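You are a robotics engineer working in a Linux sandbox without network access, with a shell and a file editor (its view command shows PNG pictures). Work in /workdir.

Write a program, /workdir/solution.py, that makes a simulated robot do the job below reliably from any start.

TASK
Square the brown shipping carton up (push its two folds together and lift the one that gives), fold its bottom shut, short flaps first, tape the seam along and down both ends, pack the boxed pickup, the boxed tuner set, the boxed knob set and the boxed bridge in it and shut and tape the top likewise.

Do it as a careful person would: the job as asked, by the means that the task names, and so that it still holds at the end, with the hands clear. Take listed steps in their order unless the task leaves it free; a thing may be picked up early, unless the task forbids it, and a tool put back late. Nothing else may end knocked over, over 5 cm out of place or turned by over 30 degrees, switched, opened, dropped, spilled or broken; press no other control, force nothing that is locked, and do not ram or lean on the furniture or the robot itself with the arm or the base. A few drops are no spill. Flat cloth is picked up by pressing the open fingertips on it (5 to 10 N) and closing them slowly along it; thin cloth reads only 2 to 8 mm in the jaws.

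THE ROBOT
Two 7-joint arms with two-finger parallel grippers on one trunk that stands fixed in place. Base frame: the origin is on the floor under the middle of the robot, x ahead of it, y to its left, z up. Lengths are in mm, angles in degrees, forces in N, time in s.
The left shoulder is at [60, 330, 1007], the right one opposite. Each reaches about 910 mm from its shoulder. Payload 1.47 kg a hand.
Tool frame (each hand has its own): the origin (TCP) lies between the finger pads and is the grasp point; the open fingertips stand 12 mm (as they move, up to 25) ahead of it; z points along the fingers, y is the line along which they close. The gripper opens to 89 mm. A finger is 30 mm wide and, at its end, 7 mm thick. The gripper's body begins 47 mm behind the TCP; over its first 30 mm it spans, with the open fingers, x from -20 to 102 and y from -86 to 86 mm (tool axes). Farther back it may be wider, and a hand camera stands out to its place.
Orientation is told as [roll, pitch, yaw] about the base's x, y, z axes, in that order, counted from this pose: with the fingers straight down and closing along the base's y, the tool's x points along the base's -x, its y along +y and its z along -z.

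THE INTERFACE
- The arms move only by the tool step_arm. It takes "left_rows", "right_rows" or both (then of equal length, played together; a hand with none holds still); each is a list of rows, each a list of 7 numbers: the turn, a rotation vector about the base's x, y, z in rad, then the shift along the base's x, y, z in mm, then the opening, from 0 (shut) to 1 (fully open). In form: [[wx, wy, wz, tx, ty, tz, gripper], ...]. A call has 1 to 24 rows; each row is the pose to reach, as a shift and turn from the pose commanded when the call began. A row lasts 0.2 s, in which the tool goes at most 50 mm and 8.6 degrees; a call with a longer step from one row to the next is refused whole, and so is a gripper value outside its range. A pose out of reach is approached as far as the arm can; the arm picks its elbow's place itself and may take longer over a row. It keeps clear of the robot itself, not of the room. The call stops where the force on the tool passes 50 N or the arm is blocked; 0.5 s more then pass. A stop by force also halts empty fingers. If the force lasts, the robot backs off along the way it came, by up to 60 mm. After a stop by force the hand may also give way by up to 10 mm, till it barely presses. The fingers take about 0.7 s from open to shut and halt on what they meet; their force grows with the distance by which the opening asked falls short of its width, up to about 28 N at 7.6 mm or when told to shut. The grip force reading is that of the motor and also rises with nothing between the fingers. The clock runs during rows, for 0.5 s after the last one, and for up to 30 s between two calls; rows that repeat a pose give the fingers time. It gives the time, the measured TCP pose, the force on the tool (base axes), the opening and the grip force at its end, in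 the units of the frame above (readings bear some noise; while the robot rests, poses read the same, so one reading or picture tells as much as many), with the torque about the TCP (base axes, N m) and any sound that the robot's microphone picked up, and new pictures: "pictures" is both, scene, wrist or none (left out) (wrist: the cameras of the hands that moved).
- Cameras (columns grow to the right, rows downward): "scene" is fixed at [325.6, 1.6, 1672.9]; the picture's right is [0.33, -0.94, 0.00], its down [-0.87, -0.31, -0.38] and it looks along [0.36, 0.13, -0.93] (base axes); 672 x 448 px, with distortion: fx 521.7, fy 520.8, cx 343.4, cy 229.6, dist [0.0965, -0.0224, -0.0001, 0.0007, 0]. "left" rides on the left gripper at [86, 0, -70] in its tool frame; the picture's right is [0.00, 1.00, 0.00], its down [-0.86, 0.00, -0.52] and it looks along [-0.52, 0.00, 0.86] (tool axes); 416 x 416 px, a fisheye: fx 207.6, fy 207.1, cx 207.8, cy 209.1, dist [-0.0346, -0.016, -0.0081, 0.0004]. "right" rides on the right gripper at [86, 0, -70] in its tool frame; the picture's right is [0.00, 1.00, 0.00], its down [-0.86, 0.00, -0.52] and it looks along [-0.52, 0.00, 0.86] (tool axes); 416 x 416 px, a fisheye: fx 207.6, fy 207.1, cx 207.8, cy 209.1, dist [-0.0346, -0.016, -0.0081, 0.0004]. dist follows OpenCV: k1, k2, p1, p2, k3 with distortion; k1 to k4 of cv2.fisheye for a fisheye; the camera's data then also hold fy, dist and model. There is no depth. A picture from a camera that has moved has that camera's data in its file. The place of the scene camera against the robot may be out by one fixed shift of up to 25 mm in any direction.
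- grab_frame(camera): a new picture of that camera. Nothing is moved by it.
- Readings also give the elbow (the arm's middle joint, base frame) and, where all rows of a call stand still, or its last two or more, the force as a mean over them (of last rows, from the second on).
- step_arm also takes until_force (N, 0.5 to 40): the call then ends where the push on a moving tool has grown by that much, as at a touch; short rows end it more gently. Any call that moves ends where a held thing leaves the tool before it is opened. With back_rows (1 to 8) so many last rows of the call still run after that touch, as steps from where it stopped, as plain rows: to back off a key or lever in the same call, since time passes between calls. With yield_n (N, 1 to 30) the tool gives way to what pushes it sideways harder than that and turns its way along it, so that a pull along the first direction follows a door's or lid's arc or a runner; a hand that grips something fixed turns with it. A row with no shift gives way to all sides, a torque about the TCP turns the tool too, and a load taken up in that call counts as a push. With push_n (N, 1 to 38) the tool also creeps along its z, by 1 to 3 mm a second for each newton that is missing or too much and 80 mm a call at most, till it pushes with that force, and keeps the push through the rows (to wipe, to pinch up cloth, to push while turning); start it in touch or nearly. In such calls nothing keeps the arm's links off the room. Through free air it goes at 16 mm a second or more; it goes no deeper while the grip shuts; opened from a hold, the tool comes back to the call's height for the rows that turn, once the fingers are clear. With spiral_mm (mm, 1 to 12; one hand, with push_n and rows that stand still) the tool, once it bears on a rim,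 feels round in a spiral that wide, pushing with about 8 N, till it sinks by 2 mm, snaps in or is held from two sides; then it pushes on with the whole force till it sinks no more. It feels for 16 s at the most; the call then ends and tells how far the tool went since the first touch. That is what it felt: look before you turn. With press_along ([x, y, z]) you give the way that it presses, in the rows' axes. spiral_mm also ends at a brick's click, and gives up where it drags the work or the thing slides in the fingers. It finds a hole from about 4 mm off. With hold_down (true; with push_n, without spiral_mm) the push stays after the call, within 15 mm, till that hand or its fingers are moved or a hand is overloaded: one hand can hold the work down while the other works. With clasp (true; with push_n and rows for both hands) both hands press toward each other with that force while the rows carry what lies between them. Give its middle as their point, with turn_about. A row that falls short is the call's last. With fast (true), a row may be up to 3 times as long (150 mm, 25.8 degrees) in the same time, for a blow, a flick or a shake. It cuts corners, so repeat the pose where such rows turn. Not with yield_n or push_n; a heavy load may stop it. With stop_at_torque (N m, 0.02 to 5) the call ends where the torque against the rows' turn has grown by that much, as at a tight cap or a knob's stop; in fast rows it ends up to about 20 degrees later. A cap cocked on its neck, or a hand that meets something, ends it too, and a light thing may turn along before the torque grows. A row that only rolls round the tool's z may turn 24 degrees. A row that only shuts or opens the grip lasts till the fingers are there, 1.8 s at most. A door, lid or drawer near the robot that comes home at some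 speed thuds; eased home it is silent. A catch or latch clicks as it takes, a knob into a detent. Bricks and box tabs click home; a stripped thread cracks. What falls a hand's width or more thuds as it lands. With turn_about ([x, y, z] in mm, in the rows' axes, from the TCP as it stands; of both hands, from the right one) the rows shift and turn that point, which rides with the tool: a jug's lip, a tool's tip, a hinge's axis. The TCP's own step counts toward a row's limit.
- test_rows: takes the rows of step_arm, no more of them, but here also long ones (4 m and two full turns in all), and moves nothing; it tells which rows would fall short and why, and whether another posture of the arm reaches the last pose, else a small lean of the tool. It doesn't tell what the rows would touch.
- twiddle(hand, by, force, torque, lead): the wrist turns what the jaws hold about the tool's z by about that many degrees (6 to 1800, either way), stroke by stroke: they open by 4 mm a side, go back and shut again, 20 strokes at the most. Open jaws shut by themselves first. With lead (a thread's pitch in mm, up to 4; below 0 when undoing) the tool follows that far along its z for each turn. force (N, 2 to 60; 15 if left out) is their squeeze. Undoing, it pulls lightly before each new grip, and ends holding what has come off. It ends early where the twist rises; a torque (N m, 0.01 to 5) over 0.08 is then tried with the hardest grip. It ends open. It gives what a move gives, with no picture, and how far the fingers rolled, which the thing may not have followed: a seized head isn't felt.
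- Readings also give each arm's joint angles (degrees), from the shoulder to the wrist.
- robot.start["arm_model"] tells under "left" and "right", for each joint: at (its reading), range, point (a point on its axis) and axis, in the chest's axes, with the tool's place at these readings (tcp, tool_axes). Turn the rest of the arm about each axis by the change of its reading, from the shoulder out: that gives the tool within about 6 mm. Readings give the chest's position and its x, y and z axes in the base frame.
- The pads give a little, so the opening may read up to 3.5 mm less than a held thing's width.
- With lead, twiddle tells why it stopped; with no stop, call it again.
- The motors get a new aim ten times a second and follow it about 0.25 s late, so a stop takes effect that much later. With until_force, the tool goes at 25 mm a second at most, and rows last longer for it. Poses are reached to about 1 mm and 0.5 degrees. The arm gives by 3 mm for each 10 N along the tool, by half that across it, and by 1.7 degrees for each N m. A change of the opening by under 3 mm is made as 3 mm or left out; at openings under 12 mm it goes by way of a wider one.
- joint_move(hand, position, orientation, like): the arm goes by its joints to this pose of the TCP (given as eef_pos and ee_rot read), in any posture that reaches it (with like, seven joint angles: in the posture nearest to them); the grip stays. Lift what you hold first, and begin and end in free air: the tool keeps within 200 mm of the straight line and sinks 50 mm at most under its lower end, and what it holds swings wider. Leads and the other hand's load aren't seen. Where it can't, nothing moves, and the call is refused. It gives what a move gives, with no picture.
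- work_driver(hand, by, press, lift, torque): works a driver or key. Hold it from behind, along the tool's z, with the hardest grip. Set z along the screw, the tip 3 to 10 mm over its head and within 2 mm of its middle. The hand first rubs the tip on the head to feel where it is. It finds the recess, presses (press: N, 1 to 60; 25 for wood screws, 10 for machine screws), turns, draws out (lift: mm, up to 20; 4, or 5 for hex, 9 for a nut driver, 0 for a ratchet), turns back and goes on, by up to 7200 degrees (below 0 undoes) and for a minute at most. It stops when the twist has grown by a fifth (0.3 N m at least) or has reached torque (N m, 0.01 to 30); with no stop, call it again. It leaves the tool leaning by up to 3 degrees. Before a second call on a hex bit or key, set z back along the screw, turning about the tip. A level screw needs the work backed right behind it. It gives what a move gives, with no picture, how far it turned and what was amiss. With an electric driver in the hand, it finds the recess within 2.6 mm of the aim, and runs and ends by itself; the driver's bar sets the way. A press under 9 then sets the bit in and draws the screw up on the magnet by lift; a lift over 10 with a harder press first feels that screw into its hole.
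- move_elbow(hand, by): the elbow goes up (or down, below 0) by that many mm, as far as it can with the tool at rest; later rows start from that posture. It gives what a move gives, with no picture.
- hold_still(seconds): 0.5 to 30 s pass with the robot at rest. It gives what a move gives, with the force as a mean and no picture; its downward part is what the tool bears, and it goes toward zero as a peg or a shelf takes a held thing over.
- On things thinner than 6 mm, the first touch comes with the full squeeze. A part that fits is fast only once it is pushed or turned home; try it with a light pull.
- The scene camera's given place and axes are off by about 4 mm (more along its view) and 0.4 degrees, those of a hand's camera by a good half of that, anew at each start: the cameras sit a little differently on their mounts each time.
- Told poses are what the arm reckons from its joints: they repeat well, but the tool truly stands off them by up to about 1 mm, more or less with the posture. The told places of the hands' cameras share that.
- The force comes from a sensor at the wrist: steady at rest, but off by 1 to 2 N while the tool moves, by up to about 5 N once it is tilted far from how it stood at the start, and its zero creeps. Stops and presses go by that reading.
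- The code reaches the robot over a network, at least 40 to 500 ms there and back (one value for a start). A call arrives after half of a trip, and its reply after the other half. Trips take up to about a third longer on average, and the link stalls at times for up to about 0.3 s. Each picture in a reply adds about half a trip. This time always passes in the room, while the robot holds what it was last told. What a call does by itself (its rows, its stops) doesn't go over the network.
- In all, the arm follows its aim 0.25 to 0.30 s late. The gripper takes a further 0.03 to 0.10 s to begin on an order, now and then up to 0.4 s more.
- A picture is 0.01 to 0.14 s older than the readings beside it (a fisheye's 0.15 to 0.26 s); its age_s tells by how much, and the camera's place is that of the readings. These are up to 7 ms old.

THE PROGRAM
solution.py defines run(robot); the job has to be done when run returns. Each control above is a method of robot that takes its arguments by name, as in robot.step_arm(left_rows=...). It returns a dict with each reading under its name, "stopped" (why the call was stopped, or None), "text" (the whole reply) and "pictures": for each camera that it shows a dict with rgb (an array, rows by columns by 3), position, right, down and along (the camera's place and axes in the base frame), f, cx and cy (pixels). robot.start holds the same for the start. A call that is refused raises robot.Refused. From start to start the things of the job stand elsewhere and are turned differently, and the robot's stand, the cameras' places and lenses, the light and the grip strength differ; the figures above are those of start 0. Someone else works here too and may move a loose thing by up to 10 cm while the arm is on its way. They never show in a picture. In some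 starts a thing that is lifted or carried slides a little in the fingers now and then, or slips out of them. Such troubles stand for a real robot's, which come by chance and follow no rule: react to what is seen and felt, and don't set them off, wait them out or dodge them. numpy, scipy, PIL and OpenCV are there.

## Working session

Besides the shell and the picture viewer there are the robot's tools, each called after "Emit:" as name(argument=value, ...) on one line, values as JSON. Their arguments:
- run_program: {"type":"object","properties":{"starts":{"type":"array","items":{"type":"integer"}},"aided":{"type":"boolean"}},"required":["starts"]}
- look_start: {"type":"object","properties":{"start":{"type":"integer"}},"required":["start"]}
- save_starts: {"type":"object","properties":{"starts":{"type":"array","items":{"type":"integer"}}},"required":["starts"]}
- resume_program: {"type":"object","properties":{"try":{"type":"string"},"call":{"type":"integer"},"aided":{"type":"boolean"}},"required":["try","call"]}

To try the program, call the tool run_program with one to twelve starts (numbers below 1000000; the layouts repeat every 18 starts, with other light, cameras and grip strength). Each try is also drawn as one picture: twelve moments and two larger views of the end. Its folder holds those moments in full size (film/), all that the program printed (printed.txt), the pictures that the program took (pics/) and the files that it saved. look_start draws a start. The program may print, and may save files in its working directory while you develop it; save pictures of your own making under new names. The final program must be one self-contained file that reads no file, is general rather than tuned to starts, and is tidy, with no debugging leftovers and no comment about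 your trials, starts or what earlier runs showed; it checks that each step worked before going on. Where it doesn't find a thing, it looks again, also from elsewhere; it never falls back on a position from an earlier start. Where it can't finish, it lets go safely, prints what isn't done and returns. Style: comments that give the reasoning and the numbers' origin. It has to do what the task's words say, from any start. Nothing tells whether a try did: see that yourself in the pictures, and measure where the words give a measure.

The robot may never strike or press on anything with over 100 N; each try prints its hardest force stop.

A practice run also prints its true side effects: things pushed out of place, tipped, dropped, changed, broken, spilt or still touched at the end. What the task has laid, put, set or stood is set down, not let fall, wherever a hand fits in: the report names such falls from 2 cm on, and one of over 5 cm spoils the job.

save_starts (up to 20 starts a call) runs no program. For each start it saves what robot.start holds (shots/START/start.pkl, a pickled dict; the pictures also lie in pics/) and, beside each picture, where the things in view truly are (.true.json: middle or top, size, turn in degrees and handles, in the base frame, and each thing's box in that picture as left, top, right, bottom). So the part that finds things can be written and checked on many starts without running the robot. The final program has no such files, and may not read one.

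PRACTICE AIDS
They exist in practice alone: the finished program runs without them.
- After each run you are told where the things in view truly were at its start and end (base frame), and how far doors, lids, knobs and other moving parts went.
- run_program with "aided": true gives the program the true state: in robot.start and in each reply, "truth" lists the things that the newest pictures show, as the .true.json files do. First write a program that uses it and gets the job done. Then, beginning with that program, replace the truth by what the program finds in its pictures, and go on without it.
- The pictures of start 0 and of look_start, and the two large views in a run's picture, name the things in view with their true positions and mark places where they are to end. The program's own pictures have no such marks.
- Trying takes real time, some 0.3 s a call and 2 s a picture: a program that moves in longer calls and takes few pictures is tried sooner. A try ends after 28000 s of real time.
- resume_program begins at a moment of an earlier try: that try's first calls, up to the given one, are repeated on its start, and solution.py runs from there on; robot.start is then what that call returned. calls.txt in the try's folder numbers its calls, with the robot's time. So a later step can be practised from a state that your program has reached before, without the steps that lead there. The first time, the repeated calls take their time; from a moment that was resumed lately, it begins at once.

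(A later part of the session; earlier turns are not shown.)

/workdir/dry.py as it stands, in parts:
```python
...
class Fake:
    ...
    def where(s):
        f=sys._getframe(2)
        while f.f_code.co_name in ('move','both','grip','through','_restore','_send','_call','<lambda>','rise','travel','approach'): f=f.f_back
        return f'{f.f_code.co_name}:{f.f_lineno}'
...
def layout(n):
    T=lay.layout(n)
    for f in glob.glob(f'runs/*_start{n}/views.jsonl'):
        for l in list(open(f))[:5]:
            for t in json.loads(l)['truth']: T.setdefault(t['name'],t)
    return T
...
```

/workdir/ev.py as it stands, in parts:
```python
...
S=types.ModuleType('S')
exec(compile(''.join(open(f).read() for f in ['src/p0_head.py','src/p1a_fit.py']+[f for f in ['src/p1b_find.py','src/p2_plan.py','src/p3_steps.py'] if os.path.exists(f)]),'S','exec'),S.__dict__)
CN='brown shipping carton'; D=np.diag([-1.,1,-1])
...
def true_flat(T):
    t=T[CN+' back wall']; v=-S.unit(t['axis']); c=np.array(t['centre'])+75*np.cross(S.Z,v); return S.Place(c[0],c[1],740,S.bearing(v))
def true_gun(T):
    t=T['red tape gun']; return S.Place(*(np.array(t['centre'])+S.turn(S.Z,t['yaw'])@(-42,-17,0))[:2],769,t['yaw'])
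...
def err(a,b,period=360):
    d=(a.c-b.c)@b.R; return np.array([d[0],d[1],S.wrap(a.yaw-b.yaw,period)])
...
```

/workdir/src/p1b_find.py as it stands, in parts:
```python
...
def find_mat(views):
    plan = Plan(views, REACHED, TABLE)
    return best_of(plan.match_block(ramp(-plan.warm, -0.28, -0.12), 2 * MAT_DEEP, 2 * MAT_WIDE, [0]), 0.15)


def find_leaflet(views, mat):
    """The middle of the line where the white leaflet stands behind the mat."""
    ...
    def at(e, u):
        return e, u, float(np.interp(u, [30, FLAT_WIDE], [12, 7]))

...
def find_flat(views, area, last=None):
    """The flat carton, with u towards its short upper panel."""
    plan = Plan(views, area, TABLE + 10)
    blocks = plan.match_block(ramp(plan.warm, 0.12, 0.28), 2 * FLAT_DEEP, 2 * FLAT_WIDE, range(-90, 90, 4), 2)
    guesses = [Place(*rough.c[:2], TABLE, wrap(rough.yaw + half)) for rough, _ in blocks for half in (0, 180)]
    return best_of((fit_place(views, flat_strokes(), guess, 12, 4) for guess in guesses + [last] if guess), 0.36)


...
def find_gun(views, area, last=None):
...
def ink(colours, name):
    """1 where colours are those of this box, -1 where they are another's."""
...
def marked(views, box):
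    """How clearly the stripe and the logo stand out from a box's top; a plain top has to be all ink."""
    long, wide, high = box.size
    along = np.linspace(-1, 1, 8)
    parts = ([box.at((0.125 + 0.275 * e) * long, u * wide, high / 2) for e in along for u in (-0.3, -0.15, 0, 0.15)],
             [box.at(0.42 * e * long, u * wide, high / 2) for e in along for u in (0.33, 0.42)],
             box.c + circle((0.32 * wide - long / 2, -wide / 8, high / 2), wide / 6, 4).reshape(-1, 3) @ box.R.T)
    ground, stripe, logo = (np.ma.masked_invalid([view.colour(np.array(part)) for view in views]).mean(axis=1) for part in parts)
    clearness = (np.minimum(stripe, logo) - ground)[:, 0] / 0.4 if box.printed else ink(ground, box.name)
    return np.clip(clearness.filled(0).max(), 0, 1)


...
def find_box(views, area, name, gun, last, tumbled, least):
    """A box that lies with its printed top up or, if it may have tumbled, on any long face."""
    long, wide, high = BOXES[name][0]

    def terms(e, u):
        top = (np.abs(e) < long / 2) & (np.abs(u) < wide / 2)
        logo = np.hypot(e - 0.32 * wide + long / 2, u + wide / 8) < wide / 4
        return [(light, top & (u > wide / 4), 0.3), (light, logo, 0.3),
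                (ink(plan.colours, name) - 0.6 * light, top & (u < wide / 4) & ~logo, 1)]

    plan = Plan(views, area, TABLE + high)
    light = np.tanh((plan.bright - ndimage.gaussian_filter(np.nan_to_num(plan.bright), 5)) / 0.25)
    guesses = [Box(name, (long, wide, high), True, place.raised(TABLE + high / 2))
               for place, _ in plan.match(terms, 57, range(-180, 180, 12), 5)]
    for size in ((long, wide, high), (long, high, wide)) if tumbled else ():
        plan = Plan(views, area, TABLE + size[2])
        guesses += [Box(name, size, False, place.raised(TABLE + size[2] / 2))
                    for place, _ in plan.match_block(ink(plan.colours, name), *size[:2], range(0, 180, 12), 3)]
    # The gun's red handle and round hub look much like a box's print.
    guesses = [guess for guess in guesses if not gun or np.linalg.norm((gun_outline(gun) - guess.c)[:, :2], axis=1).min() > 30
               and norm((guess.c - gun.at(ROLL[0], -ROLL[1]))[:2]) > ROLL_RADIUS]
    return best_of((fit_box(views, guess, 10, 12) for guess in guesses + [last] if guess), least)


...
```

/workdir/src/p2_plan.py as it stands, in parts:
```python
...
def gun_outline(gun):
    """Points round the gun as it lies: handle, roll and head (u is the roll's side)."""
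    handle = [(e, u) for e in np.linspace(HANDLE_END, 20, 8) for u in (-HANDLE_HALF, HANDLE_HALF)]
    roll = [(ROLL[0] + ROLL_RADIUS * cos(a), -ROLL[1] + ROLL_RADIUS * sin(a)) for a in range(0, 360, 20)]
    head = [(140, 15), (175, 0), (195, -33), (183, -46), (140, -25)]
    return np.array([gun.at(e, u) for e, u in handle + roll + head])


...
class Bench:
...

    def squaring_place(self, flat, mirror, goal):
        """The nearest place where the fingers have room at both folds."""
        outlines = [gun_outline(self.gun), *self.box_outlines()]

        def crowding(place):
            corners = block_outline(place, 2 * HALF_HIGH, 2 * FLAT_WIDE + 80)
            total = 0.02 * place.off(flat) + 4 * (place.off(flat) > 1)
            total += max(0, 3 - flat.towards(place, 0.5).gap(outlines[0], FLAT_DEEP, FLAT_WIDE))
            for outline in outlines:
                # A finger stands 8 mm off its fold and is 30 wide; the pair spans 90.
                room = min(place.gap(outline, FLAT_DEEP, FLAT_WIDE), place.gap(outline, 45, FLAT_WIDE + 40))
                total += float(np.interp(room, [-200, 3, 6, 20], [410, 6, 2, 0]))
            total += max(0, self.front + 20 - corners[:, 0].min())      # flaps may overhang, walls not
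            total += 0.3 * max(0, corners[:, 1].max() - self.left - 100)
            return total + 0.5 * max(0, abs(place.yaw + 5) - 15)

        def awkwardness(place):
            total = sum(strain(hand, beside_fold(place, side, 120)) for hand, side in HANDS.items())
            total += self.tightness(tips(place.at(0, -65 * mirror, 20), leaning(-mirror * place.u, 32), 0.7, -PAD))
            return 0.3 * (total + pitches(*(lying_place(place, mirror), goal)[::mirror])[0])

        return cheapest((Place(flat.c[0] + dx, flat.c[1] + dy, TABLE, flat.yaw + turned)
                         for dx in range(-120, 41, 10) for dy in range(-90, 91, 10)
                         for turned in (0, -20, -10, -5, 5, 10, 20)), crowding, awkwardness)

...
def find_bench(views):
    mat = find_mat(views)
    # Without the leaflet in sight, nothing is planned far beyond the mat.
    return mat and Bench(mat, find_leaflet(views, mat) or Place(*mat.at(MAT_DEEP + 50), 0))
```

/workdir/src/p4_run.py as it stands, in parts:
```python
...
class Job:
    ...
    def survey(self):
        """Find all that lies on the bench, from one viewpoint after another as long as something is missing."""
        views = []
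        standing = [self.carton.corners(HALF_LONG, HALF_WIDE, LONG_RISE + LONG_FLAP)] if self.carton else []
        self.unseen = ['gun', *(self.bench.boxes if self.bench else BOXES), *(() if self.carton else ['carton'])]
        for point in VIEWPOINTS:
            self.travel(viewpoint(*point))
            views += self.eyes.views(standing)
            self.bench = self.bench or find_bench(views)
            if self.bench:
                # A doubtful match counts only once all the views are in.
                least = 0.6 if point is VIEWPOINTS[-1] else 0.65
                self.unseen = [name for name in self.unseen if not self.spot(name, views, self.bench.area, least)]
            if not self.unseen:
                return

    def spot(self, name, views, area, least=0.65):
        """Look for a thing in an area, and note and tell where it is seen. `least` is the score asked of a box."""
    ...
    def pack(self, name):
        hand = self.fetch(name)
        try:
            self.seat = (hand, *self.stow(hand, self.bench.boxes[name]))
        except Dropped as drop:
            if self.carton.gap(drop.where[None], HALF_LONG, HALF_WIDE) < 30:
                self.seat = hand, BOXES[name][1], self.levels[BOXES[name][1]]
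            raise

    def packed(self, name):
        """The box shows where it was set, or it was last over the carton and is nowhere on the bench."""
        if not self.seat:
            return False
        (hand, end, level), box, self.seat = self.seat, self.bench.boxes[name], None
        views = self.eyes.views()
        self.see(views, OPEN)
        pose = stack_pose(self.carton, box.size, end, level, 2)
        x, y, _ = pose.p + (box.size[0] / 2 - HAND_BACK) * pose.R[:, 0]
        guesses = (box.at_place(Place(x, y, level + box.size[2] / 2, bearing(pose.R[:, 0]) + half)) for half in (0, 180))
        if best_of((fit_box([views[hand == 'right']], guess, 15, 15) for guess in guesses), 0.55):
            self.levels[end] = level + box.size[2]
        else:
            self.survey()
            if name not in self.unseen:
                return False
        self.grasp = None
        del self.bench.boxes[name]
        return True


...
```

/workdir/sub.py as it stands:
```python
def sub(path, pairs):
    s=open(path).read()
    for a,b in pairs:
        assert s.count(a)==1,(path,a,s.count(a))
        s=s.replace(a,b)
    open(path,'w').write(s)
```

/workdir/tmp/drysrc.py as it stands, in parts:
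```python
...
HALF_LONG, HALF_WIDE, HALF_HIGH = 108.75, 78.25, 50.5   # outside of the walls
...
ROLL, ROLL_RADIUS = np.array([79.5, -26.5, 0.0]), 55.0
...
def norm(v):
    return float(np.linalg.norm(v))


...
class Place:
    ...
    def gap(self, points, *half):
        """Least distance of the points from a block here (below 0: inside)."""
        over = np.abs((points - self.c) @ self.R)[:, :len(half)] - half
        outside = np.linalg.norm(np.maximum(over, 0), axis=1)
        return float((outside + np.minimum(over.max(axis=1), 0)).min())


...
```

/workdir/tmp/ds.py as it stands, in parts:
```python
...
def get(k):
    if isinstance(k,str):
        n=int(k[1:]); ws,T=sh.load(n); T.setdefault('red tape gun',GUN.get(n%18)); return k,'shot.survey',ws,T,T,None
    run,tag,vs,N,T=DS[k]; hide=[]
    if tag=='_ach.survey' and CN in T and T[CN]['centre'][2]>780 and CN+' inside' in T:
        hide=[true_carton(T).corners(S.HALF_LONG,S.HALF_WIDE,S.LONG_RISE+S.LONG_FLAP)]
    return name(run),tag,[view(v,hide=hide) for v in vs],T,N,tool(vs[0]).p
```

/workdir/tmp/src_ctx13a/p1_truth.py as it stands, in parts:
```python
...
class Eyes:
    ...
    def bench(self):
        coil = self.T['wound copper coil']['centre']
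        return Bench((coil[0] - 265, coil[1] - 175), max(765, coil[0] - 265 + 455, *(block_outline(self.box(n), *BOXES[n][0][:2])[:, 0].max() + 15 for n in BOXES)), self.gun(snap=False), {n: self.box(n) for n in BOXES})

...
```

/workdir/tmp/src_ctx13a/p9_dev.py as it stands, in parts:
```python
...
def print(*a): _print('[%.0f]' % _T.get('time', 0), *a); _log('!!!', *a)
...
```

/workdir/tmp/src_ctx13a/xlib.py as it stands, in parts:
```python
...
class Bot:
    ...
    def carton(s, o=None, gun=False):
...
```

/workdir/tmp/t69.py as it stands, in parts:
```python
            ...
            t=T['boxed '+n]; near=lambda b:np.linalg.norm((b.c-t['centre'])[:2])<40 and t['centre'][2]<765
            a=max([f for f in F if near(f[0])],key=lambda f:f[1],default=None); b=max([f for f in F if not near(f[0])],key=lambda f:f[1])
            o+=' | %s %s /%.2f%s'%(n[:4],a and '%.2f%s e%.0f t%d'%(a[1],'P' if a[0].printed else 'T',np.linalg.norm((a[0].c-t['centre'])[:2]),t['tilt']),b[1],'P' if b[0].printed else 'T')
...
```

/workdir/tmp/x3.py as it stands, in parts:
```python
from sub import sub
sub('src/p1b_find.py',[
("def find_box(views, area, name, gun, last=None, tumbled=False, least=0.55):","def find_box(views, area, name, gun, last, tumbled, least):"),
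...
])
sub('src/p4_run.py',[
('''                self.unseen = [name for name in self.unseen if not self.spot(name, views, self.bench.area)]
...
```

```bash
cd /workdir && cat > tmp/x4.py <<'EOF'
from sub import sub
sub('src/p4_run.py',[
('''                self.unseen = [name for name in self.unseen if not self.spot(name, views, self.bench.area, least)]
''','''                self.unseen = [name for name in self.unseen if not self.spot(name, views, self.bench.area, least)]
                self.unseen += self.bench.mistaken(self.unseen)
'''),
('''        except Dropped as drop:
            if self.carton.gap(drop.where[None], HALF_LONG, HALF_WIDE) < 30:
''','''        except Dropped as drop:
            self.survey()
            if name in self.unseen and self.carton.gap(drop.where[None], HALF_LONG, HALF_WIDE) < 30:
'''),
("for guess in guesses), 0.55):","for guess in guesses), 0.62):"),
])
sub('src/p2_plan.py',[
('''    def squaring_place(self, flat, mirror, goal):''','''    def mistaken(self, unseen):
        """The boxes that were seen in one and the same place; the narrowest is 45 wide."""
        seen = [box for name, box in self.boxes.items() if name not in unseen]
        return [box.name for box in seen if sum(norm(box.c - other.c) < 35 for other in seen) > 1]

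    def squaring_place(self, flat, mirror, goal):'''),
])
EOF
./py tmp/x4.py; sed -i "s/b=max(\[f for f in F if not near(f\[0\])\],key=lambda f:f\[1\])/b=max([f for f in F if not near(f[0])],key=lambda f:f[1],default=(S.Box(n,(1,1,1),True,S.Place(0,0,0,0)),0))/" tmp/t69.py; time ./py tmp/t69.py t
```

```text
044/4 2  | pick 0.72T e2 t0 /0.35P | tune 0.75P e3 t0 /0.00P | knob 0.76P e3 t0 /0.40P | brid 0.60P e1 t0 /0.62T
046/5 2  | pick None /0.46P | tune None /0.00P | knob None /0.51P | brid 0.72P e3 t0 /0.56T
046/5 2  | pick None /0.45P | tune None /0.44P | knob None /0.51P | brid 0.71P e3 t0 /0.57T
046/6 2  | pick 0.73P e1 t0 /0.44P | tune 0.78P e1 t0 /0.00P | knob 0.76P e4 t0 /0.54P | brid 0.77P e2 t0 /0.47T
046/6 2  | pick 0.72P e1 t0 /0.46P | tune 0.78P e0 t0 /0.00P | knob 0.76P e4 t0 /0.53P | brid 0.76P e1 t0 /0.51T
046/6 2  | pick None /0.46P | tune 0.78P e1 t0 /0.00P | knob 0.76P e4 t0 /0.54P | brid 0.77P e2 t0 /0.58T
046/6 2  | pick None /0.37T | tune None /0.00P | knob None /0.38P | brid None /0.58T
051/17 2  | pick None /0.46P | tune None /0.00P | knob 0.75P e2 t0 /0.48P | brid 0.75P e4 t0 /0.56T
054/107 2  | pick None /0.45P | tune None /0.00P | knob 0.71P e2 t0 /0.48P | brid 0.74P e3 t0 /0.56T
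054/107 2  | pick None /0.45P | tune None /0.00P | knob 0.71T e2 t0 /0.48P | brid 0.74P e3 t0 /0.54T
054/107 2  | pick None /0.45P | tune None /0.00P | knob 0.70P e4 t0 /0.48P | brid 0.74P e2 t0 /0.53T
051/6 2  | pick None /0.36P | tune None /0.00P | knob 0.69P e3 t0 /0.00P | brid None /0.57T
051/6 8  | pick None /0.54P | tune None /0.00P | knob 0.70P e3 t0 /0.55P | brid None /0.47T
055/116 2  | pick None /0.57P | tune None /0.00P | knob 0.69P e3 t0 /0.57P | brid 0.77P e3 t0 /0.61P
real	0m47.021s
user	0m46.643s
sys	0m0.696s
```

```bash
cd /workdir && cat > tmp/x5.py <<'EOF'
from sub import sub
sub('src/p1b_find.py',[
('''    guesses = [guess for guess in guesses if not gun or np.linalg.norm((gun_outline(gun) - guess.c)[:, :2], axis=1).min() > 30
               and norm((guess.c - gun.at(ROLL[0], -ROLL[1]))[:2]) > ROLL_RADIUS]
''','''    taken = [*gun_outline(gun), gun.at(ROLL[0], -ROLL[1])] if gun else []
    guesses = [guess for guess in guesses if all(norm(guess.c - point) > 33 for point in taken)]
'''),
('''stand out from a box's top; a plain top has to be all ink."""''','''stand out from a box's top. A plain top tells half as much."""'''),
("if box.printed else ink(ground, box.name)","if box.printed else ink(ground, box.name) / 2"),
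])
EOF
./py tmp/x5.py
cat > tmp/t70.py <<'EOF'
from ds import *
sc=[]; keep=S.best_of
def best(f,l):
    f=list(f); sc[:]=sorted((round(float(s),2) for _,s in f),reverse=True)[:2]; return keep(f,l)
S.best_of=best
for n in list(range(200,260))[int(sys.argv[1])::2]:
    try: _,_,ws,T,_,_=get('s%d'%n)
    except S.Trouble as e: print(n,e); continue
    L=lay.layout(n%18); T={**L,**{k:v for k,v in T.items() if v}}
    mat=S.find_mat(ws); o='%d mat %s'%(n,sc[0])
    if not mat: print(o); continue
    if 'wound copper coil' in T: c=T['wound copper coil']['centre']; o+=' %+.0f %+.0f'%(mat.c[0]-c[0]+40,mat.c[1]-c[1]+500)
    lf=S.find_leaflet(ws,mat); o+=' leaf %s %s'%(sc[0],lf and round(lf.c[0]-mat.c[0]))
    b=S.find_bench(ws); g=S.find_gun(ws,b.area); o+=' gun %s %s'%(sc[0],g and 'red tape gun' in T and err(g,true_gun(T)).round().astype(int).tolist())
    f=S.find_flat(ws,b.area); o+=' flat %s %s'%(sc,f and CN+' back wall' in T and err(f,true_flat(T)).round().astype(int).tolist())
    print(o)
EOF
(./py tmp/t70.py 0 > tmp/o1.txt & ./py tmp/t70.py 1 > tmp/o2.txt; wait); sort tmp/o1.txt tmp/o2.txt
```

```text
200 mat 0.35 -4 -12 leaf 0.87 295 gun 0.72 [-2, -4, 3] flat [0.58, 0.4] [-3, 0, 0]
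201 mat 0.35 -3 +0 leaf 0.9 301 gun 0.69 [-4, 2, -1] flat [0.56, 0.42] [-1, -2, 0]
202 mat 0.4 -3 -14 leaf 0.67 256 gun 0.63 [-4, 4, -3] flat [0.53, 0.36] [4, 2, 0]
203 mat 0.27 -26 +0 leaf 0.61 310 gun 0.72 [-1, -1, 0] flat [0.56, 0.39] [-3, 0, 1]
204 mat 0.34 -4 -11 leaf 0.89 277 gun 0.69 [-6, 7, -3] flat [0.57, 0.45] [-4, -1, 0]
205 mat 0.26 -27 -2 leaf 0.75 286 gun 0.71 [-3, -7, 2] flat [0.53, 0.41] [-2, -3, -1]
206 mat 0.4 -3 -3 leaf 0.68 247 gun 0.69 [-3, 0, -2] flat [0.56, 0.47] [-2, -1, 1]
207 mat 0.32 -4 -7 leaf 0.69 235 gun 0.68 [-2, -2, 2] flat [0.57, 0.39] [-2, -1, 0]
208 mat 0.32 -25 -14 leaf 0.84 304 gun 0.68 [-5, 7, -5] flat [0.55, 0.37] [-2, 0, 0]
209 mat 0.3 +0 -2 leaf 0.67 256 gun 0.71 [0, -1, 1] flat [0.55, 0.4] [-3, 1, 0]
210 mat 0.34 -4 -5 leaf 0.49 None gun 0.68 [-6, 9, -5] flat [0.57, 0.39] [-3, -2, 0]
211 mat 0.37 -4 -4 leaf 0.88 283 gun 0.69 [-7, 8, -5] flat [0.51, 0.39] [-3, 0, 0]
212 mat 0.42 -4 -8 leaf 0.83 295 gun 0.67 [-2, -4, 3] flat [0.56, 0.41] [-2, -2, 0]
213 mat 0.36 -1 -13 leaf 0.86 277 gun 0.69 [-3, -1, 1] flat [0.55, 0.4] [-2, 0, 0]
214 mat 0.28 -26 +0 leaf 0.66 217 gun 0.7 [-3, -8, 3] flat [0.57, 0.43] [-3, -3, 1]
215 mat 0.39 -2 -3 leaf 0.66 295 gun 0.69 [-3, -2, 0] flat [0.54, 0.4] [-2, -2, 0]
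216 mat 0.35 -5 -2 leaf 0.53 235 gun 0.71 [-4, -3, 2] flat [0.53, 0.46] [-4, 0, 0]
217 mat 0.43 -4 -6 leaf 0.9 280 gun 0.7 [-5, 2, -2] flat [0.59, 0.43] [-3, -1, 0]
218 mat 0.34 -4 -12 leaf 0.88 292 gun 0.69 [-4, -2, 0] flat [0.53, 0.38] [-3, -2, 0]
219 mat 0.4 -3 -3 leaf 0.87 301 gun 0.64 [-3, -2, 1] flat [0.57, 0.4] [-1, -1, 0]
220 mat 0.31 -3 -11 leaf 0.84 253 gun 0.7 [-5, -5, 1] flat [0.49, 0.34] [5, 2, 0]
221 mat 0.29 -29 -15 leaf 0.67 313 gun 0.7 [-2, -5, 2] flat [0.55, 0.44] [-3, 0, 0]
222 mat 0.45 -4 -5 leaf 0.91 280 gun 0.71 [-4, 6, -3] flat [0.59, 0.45] [-2, -1, 0]
223 mat 0.25 -27 -11 leaf 0.6 283 gun 0.66 [-7, 6, -4] flat [0.51, 0.4] [-2, -4, -1]
224 mat 0.36 -3 -12 leaf 0.71 247 gun 0.68 [-5, 7, -4] flat [0.56, 0.39] [-3, -1, 0]
225 mat 0.32 -4 -4 leaf 0.87 232 gun 0.69 [-2, -5, 2] flat [0.53, 0.39] [-2, -2, 0]
226 mat 0.28 -4 -14 leaf 0.73 280 gun 0.68 [-4, -3, 1] flat [0.53, 0.47] [-3, 0, 0]
227 mat 0.33 -27 -14 leaf 0.41 None gun 0.7 [-2, -5, 2] flat [0.55, 0.39] [-4, 0, 0]
228 mat 0.43 -4 -5 leaf 0.84 298 gun 0.69 [-7, 9, -3] flat [0.55, 0.4] [-4, -1, 0]
229 mat 0.41 -4 -4 leaf 0.92 280 gun 0.71 [-4, -1, 0] flat [0.54, 0.4] [-2, -1, 0]
230 mat 0.32 -1 -11 leaf 0.76 292 gun 0.72 [-1, -4, 2] flat [0.56, 0.4] [-2, -3, 0]
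231 mat 0.37 -4 -4 leaf 0.89 277 gun 0.72 [-1, -1, 1] flat [0.56, 0.47] [-3, 0, 0]
232 mat 0.32 -5 -9 leaf 0.58 199 gun 0.68 [-3, -3, 1] flat [0.56, 0.41] [-2, -2, 0]
233 mat 0.4 -2 -3 leaf 0.47 None gun 0.67 [-2, 0, -1] flat [0.57, 0.41] [-1, -1, 0]
234 mat 0.33 -2 -5 leaf 0.47 None gun 0.7 [-3, -4, 1] flat [0.53, 0.43] [-4, -1, 0]
235 mat 0.42 -4 -3 leaf 0.9 283 gun 0.71 [-4, 1, 1] flat [0.57, 0.43] [-2, 1, 0]
236 mat 0.28 -4 -18 leaf 0.71 295 gun 0.69 [-4, -2, 0] flat [0.51, 0.37] [-2, -2, 0]
237 mat 0.36 -3 -9 leaf 0.87 298 gun 0.59 [-5, 12, -9] flat [0.54, 0.38] [-1, -2, 0]
238 mat 0.32 -3 -11 leaf 0.85 256 gun 0.67 [-5, 5, -5] flat [0.49, 0.34] [4, 1, 0]
239 mat 0.31 -26 -9 leaf 0.36 None gun 0.66 [-3, -8, -1] flat [0.57, 0.45] [-4, 0, 1]
240 mat 0.37 -4 -11 leaf 0.61 277 gun 0.69 [-5, 6, -4] flat [0.57, 0.42] [-2, -1, 0]
241 mat 0.25 -30 -14 leaf 0.69 289 gun 0.71 [-7, 5, -5] flat [0.54, 0.4] [-2, -4, 0]
242 mat 0.37 leaf 0.53 247 gun 0.7 [0, -6, 2] flat [0.55, 0.43] [-4, -1, 0]
243 mat 0.27 -4 -4 leaf 0.83 235 gun 0.7 [-5, 8, -4] flat [0.54, 0.38] [-2, 0, 0]
244 mat 0.36 -4 -2 leaf 0.88 286 gun 0.68 [-5, 8, -5] flat [0.56, 0.4] [-2, 1, 0]
245 mat 0.33 -3 -2 leaf 0.71 259 gun 0.7 [-4, -2, 0] flat [0.55, 0.4] [-4, -1, 0]
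246 mat 0.21 -4 +1 leaf 0.7 304 gun 0.68 [-2, -3, 1] flat [0.54, 0.4] [-3, 0, 0]
247 mat 0.35 -4 -4 leaf 0.83 283 gun 0.68 [-1, -5, 3] flat [0.54, 0.36] [-2, -2, 0]
248 mat 0.5 -1 -5 leaf 0.86 292 gun 0.67 [-3, -4, 2] flat [0.56, 0.4] [-2, -3, 0]
249 mat 0.32 -1 -4 leaf 0.75 271 gun 0.68 [-1, -3, 0] flat [0.52, 0.4] [-3, -2, 0]
250 mat 0.27 -5 -3 leaf 0.69 196 gun 0.69 [-3, -6, 2] flat [0.54, 0.4] [-4, -2, 0]
251 mat 0.38 leaf 0.35 None gun 0.68 [-4, -5, 2] flat [0.54, 0.41] [-4, -1, 0]
252 mat 0.35 -5 -2 leaf 0.58 244 gun 0.7 [-4, -1, -1] flat [0.54, 0.45] [-4, -3, 0]
253 mat 0.33 -4 -6 leaf 0.89 283 gun 0.69 [-9, 15, -11] flat [0.6, 0.41] [-2, -1, 0]
254 mat 0.39 -4 -15 leaf 0.69 298 gun 0.71 [-3, -3, 1] flat [0.53, 0.39] [-3, -2, 0]
255 mat 0.38 -3 -9 leaf 0.85 301 gun 0.63 [-5, 10, -6] flat [0.52, 0.39] [-2, 0, 0]
256 mat 0.36 -3 -14 leaf 0.84 259 gun 0.69 [-1, -4, 2] flat [0.47, 0.35] [2, 3, 0]
257 mat 0.34 -26 -9 leaf 0.64 310 gun 0.69 [-3, -3, 2] flat [0.54, 0.39] [-2, 1, 0]
258 mat 0.34 -4 -2 leaf 0.79 283 gun 0.68 [-3, -2, 2] flat [0.54, 0.42] [-2, -1, 0]
259 mat 0.26 -27 -2 leaf 0.76 283 gun 0.67 [-7, 8, -5] flat [0.52, 0.4] [-3, -1, 0]
```

```bash
cd /workdir && ./py dry.py 8 17 2>&1 | cut -c1-150; ./mka.sh src/p9_dev.py
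```

```text
#### start 8
    flat (565, -5) turned 0 -> (545, 5) turned -10
    pull knob set right [-85. -31.   0.]
    pull bridge right [-56.  21.   0.]
    site (500, 40) turned -6 time 500 calls 243
    ! square:1879 r gun 6
    ! square_up:1234 r gun 6
#### start 17
    flat (573, -7) turned -18 -> (543, -7) turned 2
    pull tuner set left [-56.  21.   0.]
    pull knob set left [-90. 156.   0.]
    pull bridge right [-56. -21.   0.]
    site (550, 30) turned -6 time 508 calls 254
    ! square:1879 r gun 6
    ! square_up:1234 r gun 6
    ! grasp_box:1625 l stretch 639
built
```

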